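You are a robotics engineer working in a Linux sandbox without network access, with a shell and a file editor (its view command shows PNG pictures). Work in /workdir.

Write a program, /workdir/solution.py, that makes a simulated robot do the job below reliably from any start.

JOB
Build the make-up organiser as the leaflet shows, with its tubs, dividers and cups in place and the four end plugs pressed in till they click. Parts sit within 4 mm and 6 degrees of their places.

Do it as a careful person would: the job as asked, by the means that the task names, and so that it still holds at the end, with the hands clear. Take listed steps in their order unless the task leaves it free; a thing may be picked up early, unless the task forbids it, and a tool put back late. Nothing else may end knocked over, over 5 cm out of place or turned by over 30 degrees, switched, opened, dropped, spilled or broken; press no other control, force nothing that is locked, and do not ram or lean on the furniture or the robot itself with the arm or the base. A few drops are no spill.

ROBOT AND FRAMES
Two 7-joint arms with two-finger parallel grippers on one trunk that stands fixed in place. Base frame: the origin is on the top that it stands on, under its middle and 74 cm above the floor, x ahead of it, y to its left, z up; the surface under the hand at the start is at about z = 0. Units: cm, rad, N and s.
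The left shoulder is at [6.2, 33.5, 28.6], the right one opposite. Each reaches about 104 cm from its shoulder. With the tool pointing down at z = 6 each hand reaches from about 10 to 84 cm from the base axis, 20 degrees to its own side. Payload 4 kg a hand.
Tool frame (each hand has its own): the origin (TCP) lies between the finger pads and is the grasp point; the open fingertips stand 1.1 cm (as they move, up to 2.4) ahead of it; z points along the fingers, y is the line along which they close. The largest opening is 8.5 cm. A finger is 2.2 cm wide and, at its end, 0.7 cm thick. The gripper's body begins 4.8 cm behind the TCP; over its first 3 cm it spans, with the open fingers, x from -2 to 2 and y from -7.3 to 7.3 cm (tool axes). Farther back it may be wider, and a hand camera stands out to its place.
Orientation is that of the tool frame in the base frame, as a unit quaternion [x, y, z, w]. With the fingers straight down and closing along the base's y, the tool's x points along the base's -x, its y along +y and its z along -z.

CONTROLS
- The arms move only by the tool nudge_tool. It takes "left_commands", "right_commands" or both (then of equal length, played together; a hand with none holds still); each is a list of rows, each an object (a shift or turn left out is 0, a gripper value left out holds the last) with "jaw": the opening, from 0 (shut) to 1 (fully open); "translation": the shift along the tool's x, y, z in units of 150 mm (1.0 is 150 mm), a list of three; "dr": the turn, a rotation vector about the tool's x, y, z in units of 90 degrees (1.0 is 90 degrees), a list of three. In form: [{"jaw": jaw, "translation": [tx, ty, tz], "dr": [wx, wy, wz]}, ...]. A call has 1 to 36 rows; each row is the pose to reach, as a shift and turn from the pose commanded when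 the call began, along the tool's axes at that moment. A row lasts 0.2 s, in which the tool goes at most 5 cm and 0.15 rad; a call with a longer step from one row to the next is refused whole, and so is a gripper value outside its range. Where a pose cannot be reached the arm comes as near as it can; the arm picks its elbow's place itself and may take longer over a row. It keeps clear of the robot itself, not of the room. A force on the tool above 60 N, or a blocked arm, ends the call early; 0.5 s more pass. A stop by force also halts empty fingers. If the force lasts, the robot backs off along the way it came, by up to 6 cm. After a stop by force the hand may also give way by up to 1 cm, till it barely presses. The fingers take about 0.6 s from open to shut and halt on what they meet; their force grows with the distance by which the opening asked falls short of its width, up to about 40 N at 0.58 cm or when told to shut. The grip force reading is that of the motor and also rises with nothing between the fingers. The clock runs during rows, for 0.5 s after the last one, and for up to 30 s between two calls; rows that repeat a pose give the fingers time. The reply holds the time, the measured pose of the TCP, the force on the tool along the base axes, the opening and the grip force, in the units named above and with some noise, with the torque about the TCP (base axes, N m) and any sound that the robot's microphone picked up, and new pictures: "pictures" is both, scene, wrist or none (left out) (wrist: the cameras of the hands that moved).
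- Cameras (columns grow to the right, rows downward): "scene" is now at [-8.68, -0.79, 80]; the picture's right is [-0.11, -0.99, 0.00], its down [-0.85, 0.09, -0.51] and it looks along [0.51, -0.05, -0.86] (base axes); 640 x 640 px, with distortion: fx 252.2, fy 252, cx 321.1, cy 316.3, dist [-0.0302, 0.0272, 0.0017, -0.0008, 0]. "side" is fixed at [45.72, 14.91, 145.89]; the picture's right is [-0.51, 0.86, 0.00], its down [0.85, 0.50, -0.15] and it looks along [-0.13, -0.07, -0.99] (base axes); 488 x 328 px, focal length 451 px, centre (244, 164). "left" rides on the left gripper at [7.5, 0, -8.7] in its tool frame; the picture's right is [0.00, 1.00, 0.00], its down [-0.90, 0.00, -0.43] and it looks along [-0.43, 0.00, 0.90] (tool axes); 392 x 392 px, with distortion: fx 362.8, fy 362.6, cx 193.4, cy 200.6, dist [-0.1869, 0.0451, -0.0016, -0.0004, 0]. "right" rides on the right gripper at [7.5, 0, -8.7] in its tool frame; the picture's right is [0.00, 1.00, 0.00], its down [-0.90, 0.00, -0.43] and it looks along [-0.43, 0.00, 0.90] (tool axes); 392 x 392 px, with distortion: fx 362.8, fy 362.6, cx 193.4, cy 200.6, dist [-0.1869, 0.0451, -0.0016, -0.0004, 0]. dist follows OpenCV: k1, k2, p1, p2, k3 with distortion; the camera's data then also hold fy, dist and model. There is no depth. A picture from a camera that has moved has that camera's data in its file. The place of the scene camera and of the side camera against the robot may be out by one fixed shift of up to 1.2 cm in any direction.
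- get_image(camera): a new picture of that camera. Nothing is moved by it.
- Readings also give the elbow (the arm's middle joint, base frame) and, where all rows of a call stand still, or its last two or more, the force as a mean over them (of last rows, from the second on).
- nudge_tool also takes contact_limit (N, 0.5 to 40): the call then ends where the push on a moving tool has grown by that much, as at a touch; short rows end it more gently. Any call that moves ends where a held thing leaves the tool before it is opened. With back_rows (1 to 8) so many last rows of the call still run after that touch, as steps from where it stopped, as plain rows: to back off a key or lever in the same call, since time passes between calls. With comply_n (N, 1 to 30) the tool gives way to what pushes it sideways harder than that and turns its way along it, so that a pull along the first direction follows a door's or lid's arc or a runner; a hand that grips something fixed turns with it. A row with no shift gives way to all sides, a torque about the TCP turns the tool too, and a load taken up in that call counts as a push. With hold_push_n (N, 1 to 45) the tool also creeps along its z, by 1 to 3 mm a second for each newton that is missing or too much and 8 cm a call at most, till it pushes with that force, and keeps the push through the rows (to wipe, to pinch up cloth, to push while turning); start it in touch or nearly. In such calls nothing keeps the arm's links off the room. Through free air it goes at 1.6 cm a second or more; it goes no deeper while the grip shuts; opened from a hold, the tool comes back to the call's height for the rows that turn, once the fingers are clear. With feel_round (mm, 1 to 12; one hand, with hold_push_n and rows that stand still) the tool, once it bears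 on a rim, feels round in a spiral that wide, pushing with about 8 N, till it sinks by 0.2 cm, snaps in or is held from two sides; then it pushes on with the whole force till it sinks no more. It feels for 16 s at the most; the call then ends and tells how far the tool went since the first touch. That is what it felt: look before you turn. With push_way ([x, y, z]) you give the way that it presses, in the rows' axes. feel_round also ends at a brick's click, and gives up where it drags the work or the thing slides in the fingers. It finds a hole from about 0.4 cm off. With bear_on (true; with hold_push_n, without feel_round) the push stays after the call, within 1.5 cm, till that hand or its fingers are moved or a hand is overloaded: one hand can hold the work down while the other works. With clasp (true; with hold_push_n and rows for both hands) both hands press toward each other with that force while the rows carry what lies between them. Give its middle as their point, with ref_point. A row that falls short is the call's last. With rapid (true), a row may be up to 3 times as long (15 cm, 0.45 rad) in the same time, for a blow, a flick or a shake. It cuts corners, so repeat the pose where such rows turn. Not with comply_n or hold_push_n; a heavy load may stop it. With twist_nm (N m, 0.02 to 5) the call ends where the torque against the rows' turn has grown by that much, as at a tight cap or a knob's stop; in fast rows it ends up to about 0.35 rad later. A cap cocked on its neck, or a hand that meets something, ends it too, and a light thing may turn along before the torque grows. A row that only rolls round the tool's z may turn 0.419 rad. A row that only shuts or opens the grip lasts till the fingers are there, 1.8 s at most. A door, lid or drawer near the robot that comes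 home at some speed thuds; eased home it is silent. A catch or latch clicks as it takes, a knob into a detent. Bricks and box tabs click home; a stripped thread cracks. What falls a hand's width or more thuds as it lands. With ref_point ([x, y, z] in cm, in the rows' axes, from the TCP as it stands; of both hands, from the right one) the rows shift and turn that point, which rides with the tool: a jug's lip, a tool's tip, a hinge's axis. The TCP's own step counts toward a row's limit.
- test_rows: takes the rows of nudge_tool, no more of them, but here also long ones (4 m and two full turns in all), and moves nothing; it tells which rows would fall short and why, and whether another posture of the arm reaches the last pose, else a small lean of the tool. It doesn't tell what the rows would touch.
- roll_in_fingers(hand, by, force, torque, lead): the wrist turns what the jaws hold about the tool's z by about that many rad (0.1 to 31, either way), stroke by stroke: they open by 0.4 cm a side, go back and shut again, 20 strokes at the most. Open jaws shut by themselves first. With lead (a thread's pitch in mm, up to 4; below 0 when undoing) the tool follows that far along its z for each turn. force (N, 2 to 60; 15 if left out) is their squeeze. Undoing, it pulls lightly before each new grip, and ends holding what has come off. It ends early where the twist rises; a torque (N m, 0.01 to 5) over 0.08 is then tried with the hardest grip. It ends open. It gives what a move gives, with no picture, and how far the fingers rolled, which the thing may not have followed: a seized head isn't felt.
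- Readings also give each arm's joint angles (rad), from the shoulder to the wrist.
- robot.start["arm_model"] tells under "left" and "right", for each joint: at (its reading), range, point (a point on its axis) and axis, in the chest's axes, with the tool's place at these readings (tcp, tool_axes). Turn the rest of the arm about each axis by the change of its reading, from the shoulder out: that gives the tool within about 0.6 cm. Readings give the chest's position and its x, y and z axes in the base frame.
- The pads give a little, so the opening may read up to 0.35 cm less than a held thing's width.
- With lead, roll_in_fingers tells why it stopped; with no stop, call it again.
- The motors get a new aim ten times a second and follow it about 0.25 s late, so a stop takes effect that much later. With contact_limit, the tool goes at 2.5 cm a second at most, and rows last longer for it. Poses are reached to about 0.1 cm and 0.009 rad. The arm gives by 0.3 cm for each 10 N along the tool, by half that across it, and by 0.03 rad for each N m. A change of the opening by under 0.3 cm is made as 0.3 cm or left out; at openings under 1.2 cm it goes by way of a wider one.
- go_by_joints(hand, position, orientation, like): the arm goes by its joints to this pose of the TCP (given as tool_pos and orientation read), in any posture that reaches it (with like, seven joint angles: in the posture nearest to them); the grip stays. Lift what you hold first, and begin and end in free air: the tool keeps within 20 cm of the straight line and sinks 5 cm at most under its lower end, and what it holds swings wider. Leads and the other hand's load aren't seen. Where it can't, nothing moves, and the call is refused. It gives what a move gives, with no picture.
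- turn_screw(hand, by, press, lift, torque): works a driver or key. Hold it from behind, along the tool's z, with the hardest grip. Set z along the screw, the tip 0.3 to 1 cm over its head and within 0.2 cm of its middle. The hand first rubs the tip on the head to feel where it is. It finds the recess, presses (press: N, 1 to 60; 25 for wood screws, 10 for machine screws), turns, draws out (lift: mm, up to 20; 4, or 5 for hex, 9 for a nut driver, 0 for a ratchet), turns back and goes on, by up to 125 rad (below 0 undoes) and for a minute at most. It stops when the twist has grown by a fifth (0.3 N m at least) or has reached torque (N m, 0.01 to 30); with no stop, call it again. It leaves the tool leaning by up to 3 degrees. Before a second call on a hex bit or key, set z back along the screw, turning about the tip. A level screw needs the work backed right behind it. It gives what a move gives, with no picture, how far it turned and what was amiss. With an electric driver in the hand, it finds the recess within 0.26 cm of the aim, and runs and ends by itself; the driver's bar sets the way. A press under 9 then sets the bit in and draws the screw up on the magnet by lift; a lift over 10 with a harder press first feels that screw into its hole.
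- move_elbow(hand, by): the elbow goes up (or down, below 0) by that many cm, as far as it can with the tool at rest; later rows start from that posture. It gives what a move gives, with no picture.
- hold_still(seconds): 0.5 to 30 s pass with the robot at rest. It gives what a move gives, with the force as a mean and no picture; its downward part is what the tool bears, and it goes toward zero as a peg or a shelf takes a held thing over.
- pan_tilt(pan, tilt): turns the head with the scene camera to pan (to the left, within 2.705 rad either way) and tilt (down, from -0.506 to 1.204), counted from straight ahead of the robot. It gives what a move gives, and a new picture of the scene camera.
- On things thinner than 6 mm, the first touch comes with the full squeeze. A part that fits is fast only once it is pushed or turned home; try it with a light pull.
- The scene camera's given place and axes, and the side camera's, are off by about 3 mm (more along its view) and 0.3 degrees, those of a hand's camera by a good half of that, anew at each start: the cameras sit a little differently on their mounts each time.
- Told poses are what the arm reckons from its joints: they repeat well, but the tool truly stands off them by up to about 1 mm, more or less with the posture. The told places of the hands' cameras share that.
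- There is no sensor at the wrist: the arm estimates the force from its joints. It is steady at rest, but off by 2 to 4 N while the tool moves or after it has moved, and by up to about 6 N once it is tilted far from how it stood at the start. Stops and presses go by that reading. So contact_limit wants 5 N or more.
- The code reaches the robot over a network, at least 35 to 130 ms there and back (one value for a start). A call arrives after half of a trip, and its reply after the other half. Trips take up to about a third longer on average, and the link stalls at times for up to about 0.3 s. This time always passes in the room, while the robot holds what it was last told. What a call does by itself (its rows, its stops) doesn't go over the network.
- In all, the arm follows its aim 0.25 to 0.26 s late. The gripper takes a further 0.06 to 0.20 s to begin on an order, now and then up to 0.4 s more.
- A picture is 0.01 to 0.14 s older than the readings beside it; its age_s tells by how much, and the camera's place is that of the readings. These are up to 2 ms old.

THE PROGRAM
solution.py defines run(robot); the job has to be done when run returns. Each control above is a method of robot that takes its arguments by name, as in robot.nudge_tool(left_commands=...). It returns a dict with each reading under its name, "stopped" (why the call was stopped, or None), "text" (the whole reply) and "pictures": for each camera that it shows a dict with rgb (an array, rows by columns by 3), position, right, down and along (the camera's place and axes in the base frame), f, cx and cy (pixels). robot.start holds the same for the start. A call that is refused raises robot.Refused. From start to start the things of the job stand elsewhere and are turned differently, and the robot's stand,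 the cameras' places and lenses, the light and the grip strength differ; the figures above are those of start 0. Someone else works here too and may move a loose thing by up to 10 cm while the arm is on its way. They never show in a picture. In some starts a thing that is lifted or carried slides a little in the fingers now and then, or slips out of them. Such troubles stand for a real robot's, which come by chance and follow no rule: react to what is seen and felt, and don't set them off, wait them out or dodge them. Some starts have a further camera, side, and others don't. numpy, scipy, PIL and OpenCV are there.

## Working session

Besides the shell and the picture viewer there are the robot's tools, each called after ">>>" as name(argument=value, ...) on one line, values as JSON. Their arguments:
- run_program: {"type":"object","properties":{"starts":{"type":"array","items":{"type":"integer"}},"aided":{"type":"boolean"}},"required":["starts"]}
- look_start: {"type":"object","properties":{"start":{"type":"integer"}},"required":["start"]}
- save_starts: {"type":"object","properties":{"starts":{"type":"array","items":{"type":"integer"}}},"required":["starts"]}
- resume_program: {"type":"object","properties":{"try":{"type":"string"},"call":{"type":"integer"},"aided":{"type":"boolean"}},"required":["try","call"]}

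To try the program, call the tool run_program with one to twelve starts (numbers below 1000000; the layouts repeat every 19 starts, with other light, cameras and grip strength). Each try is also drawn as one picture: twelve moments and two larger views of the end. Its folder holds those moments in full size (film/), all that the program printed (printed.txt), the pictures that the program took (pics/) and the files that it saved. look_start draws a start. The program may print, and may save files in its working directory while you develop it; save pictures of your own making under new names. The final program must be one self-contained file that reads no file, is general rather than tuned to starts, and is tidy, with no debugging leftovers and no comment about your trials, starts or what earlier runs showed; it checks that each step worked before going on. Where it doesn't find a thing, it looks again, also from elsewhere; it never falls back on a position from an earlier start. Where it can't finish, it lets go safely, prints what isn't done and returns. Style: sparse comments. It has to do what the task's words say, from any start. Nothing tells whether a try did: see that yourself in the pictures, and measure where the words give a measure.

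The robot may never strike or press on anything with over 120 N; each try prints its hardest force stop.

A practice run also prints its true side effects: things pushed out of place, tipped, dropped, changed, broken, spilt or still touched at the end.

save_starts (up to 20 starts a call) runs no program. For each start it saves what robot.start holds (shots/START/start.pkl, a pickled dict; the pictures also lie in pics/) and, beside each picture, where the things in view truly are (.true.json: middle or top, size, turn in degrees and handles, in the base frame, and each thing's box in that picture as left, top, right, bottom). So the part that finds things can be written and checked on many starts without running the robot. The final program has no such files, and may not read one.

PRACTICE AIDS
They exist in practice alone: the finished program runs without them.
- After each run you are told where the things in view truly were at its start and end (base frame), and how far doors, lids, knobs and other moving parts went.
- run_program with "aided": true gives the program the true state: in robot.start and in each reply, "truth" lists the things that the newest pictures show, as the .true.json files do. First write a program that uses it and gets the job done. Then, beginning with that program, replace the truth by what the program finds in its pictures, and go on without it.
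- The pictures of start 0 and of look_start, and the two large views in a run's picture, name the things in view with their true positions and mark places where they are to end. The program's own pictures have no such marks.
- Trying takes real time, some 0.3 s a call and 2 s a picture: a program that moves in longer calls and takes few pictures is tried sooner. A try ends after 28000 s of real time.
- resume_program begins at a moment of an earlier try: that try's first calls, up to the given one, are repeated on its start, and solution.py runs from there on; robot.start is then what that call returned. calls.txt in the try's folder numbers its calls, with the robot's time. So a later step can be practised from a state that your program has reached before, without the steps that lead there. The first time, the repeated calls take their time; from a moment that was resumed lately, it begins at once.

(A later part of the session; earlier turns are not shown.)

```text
truly, at the start (base frame, cm): rack base middle [33.6, 5.8, 1.3], turned -89.0 degrees; grooved shelf middle [40.9, 44.1, 2.0], turned 118.0 degrees; ringed shelf middle [35.0, -35.7, 2.0], turned -93.0 degrees; rack post middle [17.4, 37.1, 4.8], turned -92.0 degrees; rack post middle [17.6, 41.9, 4.8], turned -92.0 degrees; rack post middle [23.0, 36.9, 4.8], turned -92.0 degrees; rack post middle [23.2, 41.7, 4.8], turned -92.0 degrees; little tub middle [20.7, 48.4, 2.5], turned -92.0 degrees; brush cup middle [37.2, 24.3, 3.5], turned -92.0 degrees; shelf divider middle [20.0, 31.2, 2.6], turned -92.0 degrees; rack post middle [18.2, -26.3, 4.8], turned -90.0 degrees; rack post middle [18.2, -31.1, 4.8], turned -90.0 degrees; rack post middle [23.8, -26.3, 4.8], turned -90.0 degrees; rack post middle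 [23.8, -31.1, 4.8], turned -90.0 degrees; little tub middle [21.0, -37.7, 2.5], turned -90.0 degrees; brush cup middle [38.5, -14.3, 3.5], turned -90.0 degrees
truly, at the end (base frame, cm): rack base middle [33.6, 5.8, 1.3], turned -89.0 degrees; grooved shelf middle [40.9, 44.1, 2.0], turned 118.0 degrees; ringed shelf middle [35.0, -35.7, 2.0], turned -93.0 degrees; rack post middle [17.4, 37.1, 4.8], turned -92.0 degrees; rack post middle [17.6, 41.9, 4.8], turned -92.0 degrees; rack post middle [23.0, 36.9, 4.8], turned -92.0 degrees; rack post middle [23.2, 41.7, 4.8], turned -92.0 degrees; little tub middle [20.7, 48.4, 2.5], turned -92.0 degrees; brush cup middle [37.2, 24.3, 3.5], turned -92.0 degrees; shelf divider middle [20.0, 31.2, 2.6], turned -92.0 degrees; rack post middle [18.2, -26.3, 4.8], turned -90.0 degrees; rack post middle [18.2, -31.1, 4.8], turned -90.0 degrees; rack post middle [23.8, -26.3, 4.8], turned -90.0 degrees; rack post middle [23.8, -31.1, 4.8], turned -90.0 degrees; little tub middle [21.0, -37.7, 2.5], turned -90.0 degrees; brush cup middle [38.5, -14.3, 3.5], turned -90.0 degrees
 1.621, -0.36, 1.588, 2.168] [38.03 39.98 35.04] 6.5 None
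[-0.56  0.17  0.    1.62 -0.37  1.59  2.17] [-0.581, 0.169, -0.017, 1.628, -0.365, 1.587, 2.173] [ 37.93 -40.03  34.95] 9.1 None
left go [30. 47. 34.] got [29.86 46.96 33.98] ang 0.24 F [0.3, 1.5, -0.4] gap 8.52 0.1 stop None t 10.5
[-0.78, 0.134, 0.082, 1.702, -0.29, 1.642, 2.457]
left go [48. 49. 34.] got [48.08 49.03 33.96] ang 0.20 F [-1.3, 1.3, 1.0] gap 8.52 0.1 stop None t 13.4
[-0.581, 0.49, 0.045, 1.196, -0.374, 1.712, 2.187]
left go [46. 29. 34.] got [45.91 29.06 34.11] ang 0.26 F [-2.2, 2.0, -1.2] gap 8.52 0.1 stop None t 16.3
[-0.291, 0.25, -0.082, 1.555, -0.412, 1.445, 1.861]
left go [42. 11. 34.] got [41.95 10.95 33.99] ang 0.28 F [-0.1, 2.0, -0.2] gap 8.52 0.1 stop None t 19.0
[0.028, 0.169, -0.25, 1.669, -0.407, 1.213, 1.428]
left go [28. 11. 34.] got [27.94 10.97 34.04] ang 0.28 F [-0.6, 1.5, 0.2] gap 8.52 0.0 stop None t 21.5
[0.044, -0.155, -0.283, 1.976, -0.485, 1.213, 1.395]
left go [30. 29. 34.] got [29.92 29.06 33.94] ang 0.36 F [0.7, 0.4, 0.4] gap 8.52 0.0 stop None t 24.3
[-0.168, -0.115, 0.18, 1.958, -0.394, 1.466, 1.99]
left go [38. 40. 35.] got [38.08 40.08 35.04] ang 0.11 F [-0.7, 1.8, 0.2] gap 8.52 0.1 stop None t 26.6
right go [ 30. -47.  34.] got [ 30.85 -45.97  34.24] ang 0.40 F [-1.1, 0.3, -0.8] gap 8.52 0.0 stop stopped in row 4 (right hand): the arm was blocked; the commanded pose is now the measured one t 27.9
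[-0.744, 0.133, 0.082, 1.698, -0.305, 1.641, 2.433]
right go [ 48. -49.  34.] got [ 31.4  -46.1   34.28] ang 0.62 F [-1.7, -0.1, 0.2] gap 8.52 0.1 stop stopped in row 2 (right hand): the arm was blocked; the commanded pose is now the measured one t 29.8
[-0.738, 0.136, 0.079, 1.689, -0.311, 1.634, 2.424]
right go [ 46. -29.  34.] got [ 46.07 -29.02  34.03] ang 0.30 F [-1.3, -0.1, 0.5] gap 8.52 0.1 stop None t 32.9
[-0.339, 0.258, -0.143, 1.548, -0.398, 1.44, 1.845]
right go [ 42. -11.  34.] got [ 42.   -10.92  33.97] ang 0.19 F [-0.1, 0.0, 0.1] gap 8.52 0.0 stop None t 35.6
[-0.012, 0.178, -0.304, 1.662, -0.389, 1.211, 1.408]
right go [ 28. -11.  34.] got [ 28.   -10.9   34.01] ang 0.50 F [-0.1, 0.6, 0.7] gap 8.52 0.0 stop None t 38.1
[-0.007, -0.159, -0.323, 1.981, -0.496, 1.21, 1.401]
right go [ 30. -29.  34.] got [ 29.93 -29.    33.87] ang 0.34 F [-0.8, 0.6, 0.0] gap 8.52 0.0 stop None t 40.8
[-0.209, -0.119, 0.141, 1.962, -0.398, 1.461, 1.998]
right go [ 38. -40.  35.] got [ 38.06 -40.08  35.04] ang 0.11 F [-1.4, -0.5, 0.3] gap 8.52 0.0 stop None t 43.1

start 7: the program ran to its end; ended at 54 s after 30 calls; force stops 0; side effects: none; picture: runs/006_start7/film.png
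truly, at the start (base frame, cm): rack base middle [33.2, 9.4, 1.3], turned -98.0 degrees; grooved shelf middle [45.7, 46.5, 2.2], turned -90.0 degrees; ringed shelf middle [47.9, -31.1, 2.0], turned 127.0 degrees; rack post middle [28.2, 42.3, 4.8], turned -90.0 degrees; rack post middle [28.2, 47.1, 4.8], turned -90.0 degrees; rack post middle [33.8, 42.3, 4.8], turned -90.0 degrees; rack post middle [33.8, 47.1, 4.8], turned -90.0 degrees; little tub middle [31.0, 53.7, 2.5], turned -90.0 degrees; brush cup middle [48.5, 30.3, 3.5], turned -90.0 degrees; shelf divider middle [31.0, 36.5, 2.6], turned -90.0 degrees; rack post middle [26.3, -21.3, 4.8], turned -97.0 degrees; rack post middle [25.7, -26.1, 4.8], turned -97.0 degrees; rack post middle [31.8, -22.0, 4.8], turned -97.0 degrees; rack post middle [31.2, -26.8, 4.8], turned -97.0 degrees; little tub middle [27.6, -33.0, 2.5], turned -97.0 degrees; brush cup middle [44.3, -10.7, 3.5], turned -36.0 degrees
truly, at the end (base frame, cm): rack base middle [33.2, 9.4, 1.3], turned -98.0 degrees; grooved shelf middle [45.7, 46.5, 2.2], turned -90.0 degrees; ringed shelf middle [47.9, -31.1, 2.0], turned 127.0 degrees; rack post middle [28.2, 42.3, 4.8], turned -90.0 degrees; rack post middle [28.2, 47.1, 4.8], turned -90.0 degrees; rack post middle [33.8, 42.3, 4.8], turned -90.0 degrees; rack post middle [33.8, 47.1, 4.8], turned -90.0 degrees; little tub middle [31.0, 53.7, 2.5], turned -90.0 degrees; brush cup middle [48.5, 30.3, 3.5], turned -90.0 degrees; shelf divider middle [31.0, 36.5, 2.6], turned -90.0 degrees; rack post middle [26.3, -21.3, 4.8], turned -97.0 degrees; rack post middle [25.7, -26.1, 4.8], turned -97.0 degrees; rack post middle [31.8, -22.0, 4.8], turned -97.0 degrees; rack post middle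 [31.2, -26.8, 4.8], turned -97.0 degrees; little tub middle [27.6, -33.0, 2.5], turned -97.0 degrees; brush cup middle [44.3, -10.7, 3.5], turned -36.0 degrees
0.368, 1.588, 2.173] [37.98 40.01 35.01] 17.3 None
[-0.56  0.17  0.    1.62 -0.37  1.59  2.17] [-0.569, 0.168, -0.003, 1.628, -0.367, 1.585, 2.175] [ 37.99 -40.05  35.  ] 20.1 None
left go [30. 47. 34.] got [29.99 46.99 33.99] ang 0.30 F [0.4, 1.5, -0.3] gap 8.53 0.0 stop None t 21.4
[-0.737, 0.14, 0.127, 1.696, -0.291, 1.649, 2.468]
left go [48. 49. 34.] got [48.09 48.94 34.01] ang 0.16 F [1.1, 0.0, -1.4] gap 8.53 0.1 stop None t 24.2
[-0.576, 0.49, 0.056, 1.196, -0.379, 1.714, 2.192]
left go [46. 29. 34.] got [45.97 28.98 34.07] ang 0.17 F [-0.5, 2.1, -1.2] gap 8.53 0.1 stop None t 27.2
[-0.283, 0.253, -0.072, 1.552, -0.414, 1.447, 1.859]
left go [42. 11. 34.] got [41.97 10.97 34.02] ang 0.16 F [-0.9, 3.2, -1.1] gap 8.53 0.1 stop None t 30.1
[0.037, 0.171, -0.239, 1.665, -0.408, 1.216, 1.426]
left go [28. 11. 34.] got [27.95 11.05 33.95] ang 0.26 F [1.7, 0.6, -1.6] gap 8.53 0.1 stop None t 32.7
[0.049, -0.159, -0.269, 1.984, -0.492, 1.206, 1.408]
left go [30. 29. 34.] got [29.93 28.99 34.11] ang 0.25 F [0.8, 1.0, -0.7] gap 8.53 0.0 stop None t 35.5
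[-0.155, -0.122, 0.182, 1.953, -0.387, 1.464, 1.976]
left go [38. 40. 35.] got [38.11 40.03 34.99] ang 0.08 F [-1.1, 0.3, -1.4] gap 8.53 0.0 stop None t 38.0
right go [ 30. -47.  34.] got [ 36.72 -41.    34.8 ] ang 0.47 F [0.0, 0.5, -0.3] gap 8.53 0.0 stop stopped in row 2 (right hand): the arm was blocked; the commanded pose is now the measured one t 39.0
[-0.593, 0.157, 0.01, 1.646, -0.353, 1.593, 2.217]
right go [ 48. -49.  34.] got [ 37.95 -41.15  35.15] ang 1.69 F [-1.2, -3.1, -0.3] gap 8.53 0.0 stop stopped in row 2 (right hand): the arm was blocked; the commanded pose is now the measured one t 41.0
[-0.583, 0.176, 0.002, 1.609, -0.353, 1.597, 2.215]
right go [ 46. -29.  34.] got [ 46.04 -28.97  33.89] ang 0.20 F [0.3, -1.2, -1.5] gap 8.53 0.1 stop None t 43.7
[-0.323, 0.258, -0.126, 1.552, -0.4, 1.438, 1.848]
right go [ 42. -11.  34.] got [ 41.97 -10.98  34.08] ang 0.24 F [1.5, -0.3, -1.3] gap 8.53 0.0 stop None t 46.5
[-0.003, 0.175, -0.288, 1.662, -0.398, 1.216, 1.417]
right go [ 28. -11.  34.] got [ 28.   -10.93  33.97] ang 0.36 F [-0.8, -1.1, -0.2] gap 8.53 0.0 stop None t 49.0
[0.005, -0.157, -0.309, 1.983, -0.499, 1.21, 1.408]
right go [ 30. -29.  34.] got [ 29.87 -28.99  34.03] ang 0.18 F [2.6, 0.1, -0.9] gap 8.53 0.0 stop None t 51.8
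[-0.197, -0.12, 0.147, 1.957, -0.393, 1.466, 1.988]
right go [ 38. -40.  35.] got [ 37.98 -40.08  35.03] ang 0.16 F [-0.7, 0.6, -1.1] gap 8.53 0.0 stop None t 54.4

start 8: the program ran to its end; ended at 55 s after 30 calls; force stops 0; side effects: none; picture: runs/006_start8/film.png
truly, at the start (base frame, cm): rack base middle [24.3, -2.8, 1.3], turned 145.0 degrees; grooved shelf middle [43.5, 33.9, 2.0], turned -17.0 degrees; ringed shelf middle [40.0, -49.4, 2.0], turned -127.0 degrees; rack post middle [18.2, 27.3, 4.8], turned -90.0 degrees; rack post middle [18.2, 32.1, 4.8], turned -90.0 degrees; rack post middle [23.8, 27.3, 4.8], turned -90.0 degrees; rack post middle [23.8, 32.1, 4.8], turned -90.0 degrees; little tub middle [21.0, 38.7, 2.5], turned -90.0 degrees; brush cup middle [38.5, 15.3, 3.5], turned -90.0 degrees; shelf divider middle [21.0, 21.5, 2.6], turned -90.0 degrees; rack post middle [18.2, -36.3, 4.8], turned -90.0 degrees; rack post middle [18.2, -41.1, 4.8], turned -90.0 degrees; rack post middle [23.8, -36.3, 4.8], turned -90.0 degrees; rack post middle [23.8, -41.1, 4.8], turned -90.0 degrees; little tub middle [21.0, -47.7, 2.5], turned -90.0 degrees; brush cup middle [34.1, -26.6, 3.5], turned 28.0 degrees
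truly, at the end (base frame, cm): rack base middle [24.3, -2.8, 1.3], turned 145.0 degrees; grooved shelf middle [43.5, 33.9, 2.0], turned -17.0 degrees; ringed shelf middle [40.0, -49.4, 2.0], turned -127.0 degrees; rack post middle [18.2, 27.3, 4.8], turned -90.0 degrees; rack post middle [18.2, 32.1, 4.8], turned -90.0 degrees; rack post middle [23.8, 27.3, 4.8], turned -90.0 degrees; rack post middle [23.8, 32.1, 4.8], turned -90.0 degrees; little tub middle [21.0, 38.7, 2.5], turned -90.0 degrees; brush cup middle [38.5, 15.3, 3.5], turned -90.0 degrees; shelf divider middle [21.0, 21.5, 2.6], turned -90.0 degrees; rack post middle [18.2, -36.3, 4.8], turned -90.0 degrees; rack post middle [18.2, -41.1, 4.8], turned -90.0 degrees; rack post middle [23.8, -36.3, 4.8], turned -90.0 degrees; rack post middle [23.8, -41.1, 4.8], turned -90.0 degrees; little tub middle [21.0, -47.7, 2.5], turned -90.0 degrees; brush cup middle [34.1, -26.6, 3.5], turned 28.0 degrees
5
right go [ 42.   -35.56  37.  ] got [ 42.   -35.6   37.05] ang 0.36 F [2.1, 0.5, -0.8] gap 8.53 0.0 stop None t 2.6
[-0.56  0.17  0.    1.62 -0.37  1.59  2.17] [-0.564, 0.171, 0.002, 1.623, -0.363, 1.59, 2.171] [37.98 40.07 35.  ] 5.7 None
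[-0.56  0.17  0.    1.62 -0.37  1.59  2.17] [-0.562, 0.171, 0.0, 1.625, -0.363, 1.588, 2.164] [ 38.04 -40.02  34.95] 20.5 None
left go [30. 47. 34.] got [29.93 46.96 34.02] ang 0.28 F [1.0, -1.5, -0.4] gap 8.53 0.0 stop None t 21.8
[-0.75, 0.136, 0.115, 1.7, -0.295, 1.648, 2.47]
left go [48. 49. 34.] got [48.01 49.08 34.02] ang 0.43 F [-0.7, -0.7, -0.8] gap 8.53 0.1 stop None t 24.5
[-0.585, 0.489, 0.044, 1.201, -0.374, 1.705, 2.189]
left go [46. 29. 34.] got [45.94 28.95 34.04] ang 0.43 F [0.5, 1.5, -1.1] gap 8.53 0.0 stop None t 27.4
[-0.29, 0.25, -0.084, 1.557, -0.408, 1.438, 1.852]
left go [42. 11. 34.] got [41.88 11.04 34.04] ang 0.20 F [0.7, 0.0, 0.1] gap 8.53 0.0 stop None t 30.2
[0.028, 0.169, -0.251, 1.667, -0.403, 1.216, 1.424]
left go [28. 11. 34.] got [28.   11.01 34.  ] ang 0.18 F [1.8, -1.1, -1.6] gap 8.53 0.0 stop None t 32.7
[0.04, -0.155, -0.279, 1.979, -0.49, 1.213, 1.407]
left go [30. 29. 34.] got [29.98 29.05 34.1 ] ang 0.18 F [-1.3, -1.5, 0.6] gap 8.53 0.1 stop None t 35.4
[-0.168, -0.115, 0.171, 1.951, -0.389, 1.47, 1.983]
left go [38. 40. 35.] got [38.06 40.09 34.93] ang 0.11 F [-1.0, -2.5, -0.7] gap 8.53 0.0 stop None t 37.7
right go [ 30. -47.  34.] got [ 29.96 -47.05  33.96] ang 0.36 F [2.9, -1.3, -1.1] gap 8.53 0.0 stop None t 39.0
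[-0.752, 0.14, 0.113, 1.698, -0.295, 1.648, 2.473]
right go [ 48. -49.  34.] got [ 48.01 -48.98  34.16] ang 0.48 F [2.0, 0.6, -0.8] gap 8.53 0.0 stop None t 41.7
[-0.585, 0.487, 0.04, 1.197, -0.374, 1.709, 2.194]
right go [ 46. -29.  34.] got [ 46.07 -29.04  33.95] ang 0.36 F [0.8, -0.3, -1.2] gap 8.53 0.0 stop None t 44.6
[-0.291, 0.253, -0.084, 1.555, -0.408, 1.436, 1.854]
right go [ 42. -11.  34.] got [ 41.88 -10.95  34.01] ang 0.34 F [1.9, -0.3, -0.9] gap 8.53 0.0 stop None t 47.5
[0.03, 0.171, -0.253, 1.662, -0.401, 1.22, 1.419]
right go [ 28. -11.  34.] got [ 28.01 -10.97  34.02] ang 0.44 F [2.6, -0.5, -1.3] gap 8.53 0.0 stop None t 49.9
[0.04, -0.161, -0.283, 1.983, -0.49, 1.204, 1.396]
right go [ 30. -29.  34.] got [ 30.04 -29.03  33.98] ang 0.26 F [1.0, 0.5, -1.0] gap 8.53 0.0 stop None t 52.6
[-0.168, -0.113, 0.176, 1.953, -0.394, 1.466, 1.988]
right go [ 38. -40.  35.] got [ 38.07 -40.06  35.02] ang 0.11 F [1.7, -0.3, -0.1] gap 8.53 0.0 stop None t 55.1

start 9: the program ran to its end; ended at 44 s after 30 calls; force stops 0; side effects: none; picture: runs/006_start9/film.png
truly, at the start (base frame, cm): rack base middle [35.6, 5.6, 1.3], turned 158.0 degrees; grooved shelf middle [46.8, 37.7, 2.0], turned -177.0 degrees; ringed shelf middle [46.1, -30.0, 2.0], turned -34.0 degrees; rack post middle [23.2, 37.3, 4.8], turned -90.0 degrees; rack post middle [23.2, 42.1, 4.8], turned -90.0 degrees; rack post middle [28.8, 37.3, 4.8], turned -90.0 degrees; rack post middle [28.8, 42.1, 4.8], turned -90.0 degrees; little tub middle [26.0, 48.7, 2.5], turned -90.0 degrees; brush cup middle [43.5, 25.3, 3.5], turned -90.0 degrees; shelf divider middle [26.0, 31.5, 2.6], turned -90.0 degrees; rack post middle [23.2, -26.3, 4.8], turned -90.0 degrees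; rack post middle [23.2, -31.1, 4.8], turned -90.0 degrees; rack post middle [28.8, -26.3, 4.8], turned -90.0 degrees; rack post middle [28.8, -31.1, 4.8], turned -90.0 degrees; little tub middle [26.0, -37.7, 2.5], turned -90.0 degrees; brush cup middle [43.5, -14.3, 3.5], turned -90.0 degrees
truly, at the end (base frame, cm): rack base middle [35.6, 5.6, 1.3], turned 158.0 degrees; grooved shelf middle [46.8, 37.7, 2.0], turned -177.0 degrees; ringed shelf middle [46.1, -30.0, 2.0], turned -34.0 degrees; rack post middle [23.2, 37.3, 4.8], turned -90.0 degrees; rack post middle [23.2, 42.1, 4.8], turned -90.0 degrees; rack post middle [28.8, 37.3, 4.8], turned -90.0 degrees; rack post middle [28.8, 42.1, 4.8], turned -90.0 degrees; little tub middle [26.0, 48.7, 2.5], turned -90.0 degrees; brush cup middle [43.5, 25.3, 3.5], turned -90.0 degrees; shelf divider middle [26.0, 31.5, 2.6], turned -90.0 degrees; rack post middle [23.2, -26.3, 4.8], turned -90.0 degrees; rack post middle [23.2, -31.1, 4.8], turned -90.0 degrees; rack post middle [28.8, -26.3, 4.8], turned -90.0 degrees; rack post middle [28.8, -31.1, 4.8], turned -90.0 degrees; little tub middle [26.0, -37.7, 2.5], turned -90.0 degrees; brush cup middle [43.5, -14.3, 3.5], turned -90.0 degrees
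 0.    1.62 -0.37  1.59  2.17] [-0.564, 0.169, 0.0, 1.627, -0.365, 1.588, 2.175] [37.96 39.97 35.02] 6.8 None
[-0.56  0.17  0.    1.62 -0.37  1.59  2.17] [-0.592, 0.171, -0.035, 1.623, -0.36, 1.587, 2.161] [ 38.02 -40.02  35.05] 9.2 None
left go [30. 47. 34.] got [29.97 47.03 33.98] ang 0.41 F [-0.9, 0.0, -0.8] gap 8.53 0.1 stop None t 10.7
[-0.75, 0.14, 0.115, 1.698, -0.295, 1.648, 2.459]
left go [48. 49. 34.] got [47.95 48.95 34.04] ang 0.23 F [0.8, -2.2, -1.0] gap 8.53 0.0 stop None t 13.6
[-0.586, 0.487, 0.038, 1.201, -0.374, 1.709, 2.192]
left go [46. 29. 34.] got [46.   29.02 33.96] ang 0.26 F [1.8, -1.2, -1.0] gap 8.53 0.1 stop None t 16.5
[-0.293, 0.253, -0.086, 1.555, -0.41, 1.44, 1.859]
left go [42. 11. 34.] got [42.1  10.92 33.95] ang 0.25 F [0.8, -0.3, -0.5] gap 8.53 0.1 stop None t 19.4
[0.033, 0.178, -0.251, 1.658, -0.398, 1.218, 1.414]
left go [28. 11. 34.] got [27.95 11.03 33.99] ang 0.15 F [1.1, -2.0, -1.0] gap 8.53 0.1 stop None t 21.9
[0.042, -0.161, -0.279, 1.981, -0.489, 1.21, 1.4]
left go [30. 29. 34.] got [29.96 29.01 33.94] ang 0.40 F [-0.3, -1.4, -0.8] gap 8.53 0.1 stop None t 24.6
[-0.164, -0.115, 0.178, 1.957, -0.391, 1.466, 1.981]
left go [38. 40. 35.] got [38.08 40.08 35.07] ang 0.18 F [-1.0, -1.1, -0.3] gap 8.53 0.1 stop None t 26.9
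right go [ 30. -47.  34.] got [ 30.31 -45.94  34.  ] ang 2.22 F [-0.7, -1.3, 2.2] gap 8.53 0.1 stop None t 28.3
[-0.764, 0.133, 0.066, 1.707, -0.295, 1.642, 2.468]
right go [ 48. -49.  34.] got [ 30.33 -45.92  34.01] ang 1.91 F [-1.9, -1.2, 2.2] gap 8.53 0.0 stop stopped in row 2 (right hand): the arm was blocked (forearm on something outside); the commanded pose is now the measured one t 30.2
[-0.764, 0.133, 0.066, 1.707, -0.297, 1.642, 2.464]
right go [ 46. -29.  34.] got [ 46.06 -29.08  33.92] ang 0.29 F [-1.7, -1.8, 1.0] gap 8.53 0.1 stop None t 33.3
[-0.347, 0.26, -0.157, 1.55, -0.391, 1.435, 1.833]
right go [ 42. -11.  34.] got [ 41.92 -10.98  34.01] ang 0.20 F [-2.4, -0.4, 2.4] gap 8.53 0.1 stop None t 36.1
[-0.03, 0.176, -0.319, 1.665, -0.393, 1.21, 1.415]
right go [ 28. -11.  34.] got [ 28.02 -10.93  33.94] ang 0.43 F [-2.0, -1.1, 1.2] gap 8.53 0.0 stop None t 38.6
[-0.023, -0.159, -0.337, 1.979, -0.496, 1.211, 1.415]
right go [ 30. -29.  34.] got [ 29.81 -29.11  34.04] ang 0.41 F [-2.5, -1.5, 3.0] gap 8.53 0.2 stop None t 41.3
[-0.223, -0.119, 0.129, 1.957, -0.396, 1.471, 1.99]
right go [ 38. -40.  35.] got [ 38.05 -40.04  34.99] ang 0.23 F [-1.0, -0.1, 2.3] gap 8.53 0.1 stop None t 43.6
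```

>>> run_program(starts=[10,11,12,13,14,15,16,17,18], aided=true)

```text
start 10: the program ran to its end; ended at 43 s after 30 calls; force stops 0; side effects: none; picture: runs/007_start10/film.png
truly, at the start (base frame, cm): rack base middle [35.9, 6.9, 1.3], turned -1.0 degrees; grooved shelf middle [44.2, 41.0, 2.0], turned -82.0 degrees; ringed shelf middle [43.5, -37.2, 2.0], turned -8.0 degrees; rack post middle [20.0, 32.1, 4.8], turned -91.0 degrees; rack post middle [20.1, 36.9, 4.8], turned -91.0 degrees; rack post middle [25.6, 32.0, 4.8], turned -91.0 degrees; rack post middle [25.7, 36.8, 4.8], turned -91.0 degrees; little tub middle [23.0, 43.4, 2.5], turned -91.0 degrees; brush cup middle [40.1, 19.7, 3.5], turned -91.0 degrees; shelf divider middle [22.7, 26.2, 2.6], turned -91.0 degrees; rack post middle [22.4, -29.9, 4.8], turned -93.0 degrees; rack post middle [22.2, -34.7, 4.8], turned -93.0 degrees; rack post middle [28.0, -30.1, 4.8], turned -93.0 degrees; rack post middle [27.8, -34.9, 4.8], turned -93.0 degrees; little tub middle [24.7, -41.4, 2.5], turned -93.0 degrees; brush cup middle [39.0, -20.4, 3.5], turned -152.0 degrees
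truly, at the end (base frame, cm): rack base middle [35.9, 6.9, 1.3], turned -1.0 degrees; grooved shelf middle [44.2, 41.0, 2.0], turned -82.0 degrees; ringed shelf middle [43.5, -37.2, 2.0], turned -8.0 degrees; rack post middle [20.0, 32.1, 4.8], turned -91.0 degrees; rack post middle [20.1, 36.9, 4.8], turned -91.0 degrees; rack post middle [25.6, 32.0, 4.8], turned -91.0 degrees; rack post middle [25.7, 36.8, 4.8], turned -91.0 degrees; little tub middle [23.0, 43.4, 2.5], turned -91.0 degrees; brush cup middle [40.1, 19.7, 3.5], turned -91.0 degrees; shelf divider middle [22.7, 26.2, 2.6], turned -91.0 degrees; rack post middle [22.4, -29.9, 4.8], turned -93.0 degrees; rack post middle [22.2, -34.7, 4.8], turned -93.0 degrees; rack post middle [28.0, -30.1, 4.8], turned -93.0 degrees; rack post middle [27.8, -34.9, 4.8], turned -93.0 degrees; little tub middle [24.7, -41.4, 2.5], turned -93.0 degrees; brush cup middle [39.0, -20.4, 3.5], turned -152.0 degrees
 t 1.2
right go [ 42.   -15.11  37.  ] got [ 42.   -15.12  36.99] ang 0.26 F [0.7, 1.3, -1.3] gap 8.53 0.0 stop None t 2.3
[-0.56  0.17  0.    1.62 -0.37  1.59  2.17] [-0.585, 0.171, -0.026, 1.623, -0.36, 1.587, 2.166] [38.01 40.02 34.97] 5.5 None
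[-0.56  0.17  0.    1.62 -0.37  1.59  2.17] [-0.595, 0.173, -0.038, 1.621, -0.358, 1.59, 2.162] [ 37.95 -40.02  35.04] 8.0 None
left go [30. 47. 34.] got [29.92 46.98 33.97] ang 0.43 F [1.9, -1.3, 0.0] gap 8.53 0.1 stop None t 9.3
[-0.775, 0.134, 0.091, 1.703, -0.295, 1.641, 2.463]
left go [48. 49. 34.] got [48.09 48.93 33.98] ang 0.26 F [1.0, -0.8, 0.1] gap 8.53 0.1 stop None t 12.0
[-0.599, 0.49, 0.016, 1.199, -0.365, 1.705, 2.185]
left go [46. 29. 34.] got [46.01 28.94 34.07] ang 0.16 F [1.5, -0.2, -0.7] gap 8.53 0.1 stop None t 14.9
[-0.279, 0.255, -0.07, 1.55, -0.412, 1.447, 1.859]
left go [42. 11. 34.] got [42.   10.93 33.97] ang 0.36 F [1.4, -0.7, 1.2] gap 8.53 0.1 stop None t 17.8
[0.04, 0.171, -0.237, 1.665, -0.407, 1.215, 1.417]
left go [28. 11. 34.] got [27.98 11.07 33.99] ang 0.13 F [1.0, -0.4, 0.3] gap 8.53 0.1 stop None t 20.3
[0.052, -0.157, -0.265, 1.983, -0.49, 1.208, 1.408]
left go [30. 29. 34.] got [29.99 29.   34.14] ang 0.16 F [0.6, -0.7, -0.2] gap 8.53 0.1 stop None t 23.0
[-0.152, -0.119, 0.187, 1.953, -0.391, 1.468, 1.981]
left go [38. 40. 35.] got [37.97 40.11 34.95] ang 0.15 F [1.4, -0.8, -0.6] gap 8.53 0.1 stop None t 25.3
right go [ 30. -47.  34.] got [ 29.93 -46.95  33.95] ang 0.43 F [2.4, 2.4, 0.8] gap 8.53 0.1 stop None t 26.7
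[-0.785, 0.138, 0.079, 1.702, -0.295, 1.642, 2.461]
right go [ 48. -49.  34.] got [ 48.08 -49.06  34.03] ang 0.36 F [-0.3, 0.7, 1.3] gap 8.53 0.1 stop None t 29.4
[-0.581, 0.487, 0.052, 1.201, -0.38, 1.707, 2.194]
right go [ 46. -29.  34.] got [ 45.89 -28.96  33.91] ang 0.43 F [0.9, 0.6, 0.0] gap 8.53 0.2 stop None t 32.3
[-0.279, 0.251, -0.073, 1.555, -0.405, 1.443, 1.854]
right go [ 42. -11.  34.] got [ 41.96 -10.99  34.07] ang 0.18 F [0.8, 1.5, 0.8] gap 8.53 0.1 stop None t 35.1
[0.037, 0.171, -0.241, 1.662, -0.405, 1.22, 1.422]
right go [ 28. -11.  34.] got [ 27.99 -10.95  34.04] ang 0.00 F [0.7, 3.6, -0.3] gap 8.53 0.1 stop None t 37.6
[0.051, -0.155, -0.272, 1.979, -0.489, 1.21, 1.401]
right go [ 30. -29.  34.] got [ 29.89 -29.05  33.96] ang 0.12 F [1.1, 1.8, 0.8] gap 8.53 0.1 stop None t 40.4
[-0.157, -0.117, 0.187, 1.957, -0.389, 1.466, 1.986]
right go [ 38. -40.  35.] got [ 37.97 -40.05  35.04] ang 0.16 F [1.5, 1.6, 0.2] gap 8.53 0.0 stop None t 42.8

start 11: the program ran to its end; ended at 48 s after 30 calls; force stops 0; side effects: none; picture: runs/007_start11/film.png
truly, at the start (base frame, cm): rack base middle [28.5, -1.4, 1.3], turned 145.0 degrees; grooved shelf middle [43.3, 37.3, 2.0], turned -85.0 degrees; ringed shelf middle [46.4, -38.1, 2.0], turned 170.0 degrees; rack post middle [19.1, 31.0, 4.8], turned -85.0 degrees; rack post middle [18.6, 35.8, 4.8], turned -85.0 degrees; rack post middle [24.6, 31.5, 4.8], turned -85.0 degrees; rack post middle [24.2, 36.3, 4.8], turned -85.0 degrees; little tub middle [20.8, 42.6, 2.5], turned -85.0 degrees; brush cup middle [39.2, 20.8, 3.5], turned -115.0 degrees; shelf divider middle [22.4, 25.5, 2.6], turned -85.0 degrees; rack post middle [22.0, -33.3, 4.8], turned -90.0 degrees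; rack post middle [22.0, -38.1, 4.8], turned -90.0 degrees; rack post middle [27.6, -33.3, 4.8], turned -90.0 degrees; rack post middle [27.6, -38.1, 4.8], turned -90.0 degrees; little tub middle [24.8, -44.7, 2.5], turned -90.0 degrees; brush cup middle [42.3, -21.3, 3.5], turned -90.0 degrees
truly, at the end (base frame, cm): rack base middle [28.5, -1.4, 1.3], turned 145.0 degrees; grooved shelf middle [43.3, 37.3, 2.0], turned -85.0 degrees; ringed shelf middle [46.4, -38.1, 2.0], turned 170.0 degrees; rack post middle [19.1, 31.0, 4.8], turned -85.0 degrees; rack post middle [18.6, 35.8, 4.8], turned -85.0 degrees; rack post middle [24.6, 31.5, 4.8], turned -85.0 degrees; rack post middle [24.2, 36.3, 4.8], turned -85.0 degrees; little tub middle [20.8, 42.6, 2.5], turned -85.0 degrees; brush cup middle [39.2, 20.8, 3.5], turned -115.0 degrees; shelf divider middle [22.4, 25.5, 2.6], turned -85.0 degrees; rack post middle [22.0, -33.3, 4.8], turned -90.0 degrees; rack post middle [22.0, -38.1, 4.8], turned -90.0 degrees; rack post middle [27.6, -33.3, 4.8], turned -90.0 degrees; rack post middle [27.6, -38.1, 4.8], turned -90.0 degrees; little tub middle [24.8, -44.7, 2.5], turned -90.0 degrees; brush cup middle [42.3, -21.3, 3.5], turned -90.0 degrees
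e t 1.0
right go [ 42.   -31.44  37.  ] got [ 42.01 -31.43  37.1 ] ang 0.26 F [-0.5, 1.1, -1.6] gap 8.53 0.0 stop None t 2.2
[-0.56  0.17  0.    1.62 -0.37  1.59  2.17] [-0.592, 0.171, -0.03, 1.625, -0.365, 1.59, 2.176] [37.97 40.05 35.06] 4.8 None
[-0.56  0.17  0.    1.62 -0.37  1.59  2.17] [-0.592, 0.173, -0.035, 1.623, -0.36, 1.588, 2.164] [ 37.94 -40.04  34.99] 10.1 None
left go [30. 47. 34.] got [30.02 47.02 34.03] ang 0.28 F [1.4, -0.5, -0.2] gap 8.53 0.0 stop None t 11.5
[-0.773, 0.136, 0.084, 1.696, -0.286, 1.642, 2.454]
left go [48. 49. 34.] got [48.   48.82 33.95] ang 0.46 F [0.6, -0.5, -0.6] gap 8.53 0.1 stop None t 14.4
[-0.578, 0.492, 0.049, 1.196, -0.375, 1.714, 2.194]
left go [46. 29. 34.] got [46.02 29.01 34.09] ang 0.27 F [0.5, -0.2, 0.1] gap 8.53 0.0 stop None t 17.4
[-0.283, 0.253, -0.073, 1.55, -0.41, 1.447, 1.852]
left go [42. 11. 34.] got [41.94 10.9  33.97] ang 0.16 F [1.4, 0.3, -0.6] gap 8.53 0.0 stop None t 20.5
[0.038, 0.169, -0.243, 1.667, -0.405, 1.213, 1.417]
left go [28. 11. 34.] got [27.94 11.06 33.96] ang 0.26 F [1.8, 0.1, 0.1] gap 8.53 0.0 stop None t 23.1
[0.049, -0.155, -0.271, 1.983, -0.489, 1.21, 1.41]
left go [30. 29. 34.] got [29.92 29.09 34.03] ang 0.59 F [0.7, -1.3, -0.7] gap 8.53 0.0 stop None t 26.0
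[-0.162, -0.122, 0.187, 1.96, -0.394, 1.463, 1.99]
left go [38. 40. 35.] got [38.08 39.99 34.96] ang 0.11 F [0.3, -0.8, -1.4] gap 8.53 0.0 stop None t 28.6
right go [ 30. -47.  34.] got [ 30.05 -46.94  34.  ] ang 0.18 F [1.5, 0.9, -1.1] gap 8.53 0.0 stop None t 30.1
[-0.78, 0.136, 0.079, 1.7, -0.291, 1.642, 2.459]
right go [ 48. -49.  34.] got [ 48.04 -49.01  33.98] ang 0.08 F [0.0, -0.1, 0.1] gap 8.53 0.1 stop None t 33.1
[-0.585, 0.49, 0.044, 1.197, -0.375, 1.71, 2.192]
right go [ 46. -29.  34.] got [ 46.01 -29.    34.09] ang 0.15 F [2.0, -1.6, -0.2] gap 8.53 0.2 stop None t 36.3
[-0.29, 0.253, -0.082, 1.55, -0.408, 1.445, 1.854]
right go [ 42. -11.  34.] got [ 42.05 -11.    33.94] ang 0.15 F [0.5, 0.1, -0.5] gap 8.53 0.1 stop None t 39.4
[0.031, 0.173, -0.25, 1.663, -0.401, 1.215, 1.421]
right go [ 28. -11.  34.] got [ 27.98 -10.97  33.99] ang 0.15 F [1.3, -0.4, 0.8] gap 8.53 0.1 stop None t 42.0
[0.044, -0.157, -0.279, 1.981, -0.489, 1.208, 1.4]
right go [ 30. -29.  34.] got [ 29.84 -29.02  33.94] ang 0.49 F [0.0, 0.1, 0.2] gap 8.53 0.1 stop None t 45.0
[-0.162, -0.122, 0.187, 1.963, -0.396, 1.461, 1.995]
right go [ 38. -40.  35.] got [ 37.95 -40.05  35.05] ang 0.11 F [0.1, -0.8, 0.1] gap 8.53 0.1 stop None t 47.6

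start 12: the program ran to its end; ended at 44 s after 30 calls; force stops 0; side effects: none; picture: runs/007_start12/film.png
truly, at the start (base frame, cm): rack base middle [30.2, 4.8, 1.3], turned -177.0 degrees; grooved shelf middle [44.7, 47.0, 2.0], turned 167.0 degrees; ringed shelf middle [42.4, -34.5, 2.0], turned 59.0 degrees; rack post middle [21.7, 35.0, 4.8], turned -89.0 degrees; rack post middle [21.6, 39.8, 4.8], turned -89.0 degrees; rack post middle [27.3, 35.1, 4.8], turned -89.0 degrees; rack post middle [27.2, 39.9, 4.8], turned -89.0 degrees; little tub middle [24.3, 46.5, 2.5], turned -89.0 degrees; brush cup middle [39.2, 25.8, 3.5], turned 90.0 degrees; shelf divider middle [24.6, 29.3, 2.6], turned -89.0 degrees; rack post middle [20.4, -25.0, 4.8], turned -93.0 degrees; rack post middle [20.1, -29.8, 4.8], turned -93.0 degrees; rack post middle [26.0, -25.3, 4.8], turned -93.0 degrees; rack post middle [25.7, -30.1, 4.8], turned -93.0 degrees; little tub middle [22.5, -36.5, 2.5], turned -93.0 degrees; brush cup middle [39.1, -15.1, 3.5], turned 16.0 degrees
truly, at the end (base frame, cm): rack base middle [30.2, 4.8, 1.3], turned -177.0 degrees; grooved shelf middle [44.7, 47.0, 2.0], turned 167.0 degrees; ringed shelf middle [42.4, -34.5, 2.0], turned 59.0 degrees; rack post middle [21.7, 35.0, 4.8], turned -89.0 degrees; rack post middle [21.6, 39.8, 4.8], turned -89.0 degrees; rack post middle [27.3, 35.1, 4.8], turned -89.0 degrees; rack post middle [27.2, 39.9, 4.8], turned -89.0 degrees; little tub middle [24.3, 46.5, 2.5], turned -89.0 degrees; brush cup middle [39.2, 25.8, 3.5], turned 90.0 degrees; shelf divider middle [24.6, 29.3, 2.6], turned -89.0 degrees; rack post middle [20.4, -25.0, 4.8], turned -93.0 degrees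; rack post middle [20.1, -29.8, 4.8], turned -93.0 degrees; rack post middle [26.0, -25.3, 4.8], turned -93.0 degrees; rack post middle [25.7, -30.1, 4.8], turned -93.0 degrees; little tub middle [22.5, -36.5, 2.5], turned -93.0 degrees; brush cup middle [39.1, -15.1, 3.5], turned 16.0 degrees
 1.62 -0.37  1.59  2.17] [-0.583, 0.173, -0.026, 1.621, -0.361, 1.59, 2.168] [38.03 39.97 35.03] 6.0 None
[-0.56  0.17  0.    1.62 -0.37  1.59  2.17] [-0.592, 0.169, -0.031, 1.627, -0.361, 1.585, 2.166] [ 37.96 -40.02  35.01] 8.4 None
left go [30. 47. 34.] got [30.   46.93 34.01] ang 0.23 F [0.0, -1.4, -0.2] gap 8.51 0.0 stop None t 9.8
[-0.773, 0.134, 0.091, 1.702, -0.293, 1.642, 2.461]
left go [48. 49. 34.] got [48.01 49.   33.95] ang 0.18 F [-1.5, -0.8, -0.1] gap 8.51 0.1 stop None t 12.8
[-0.599, 0.489, 0.017, 1.201, -0.365, 1.703, 2.182]
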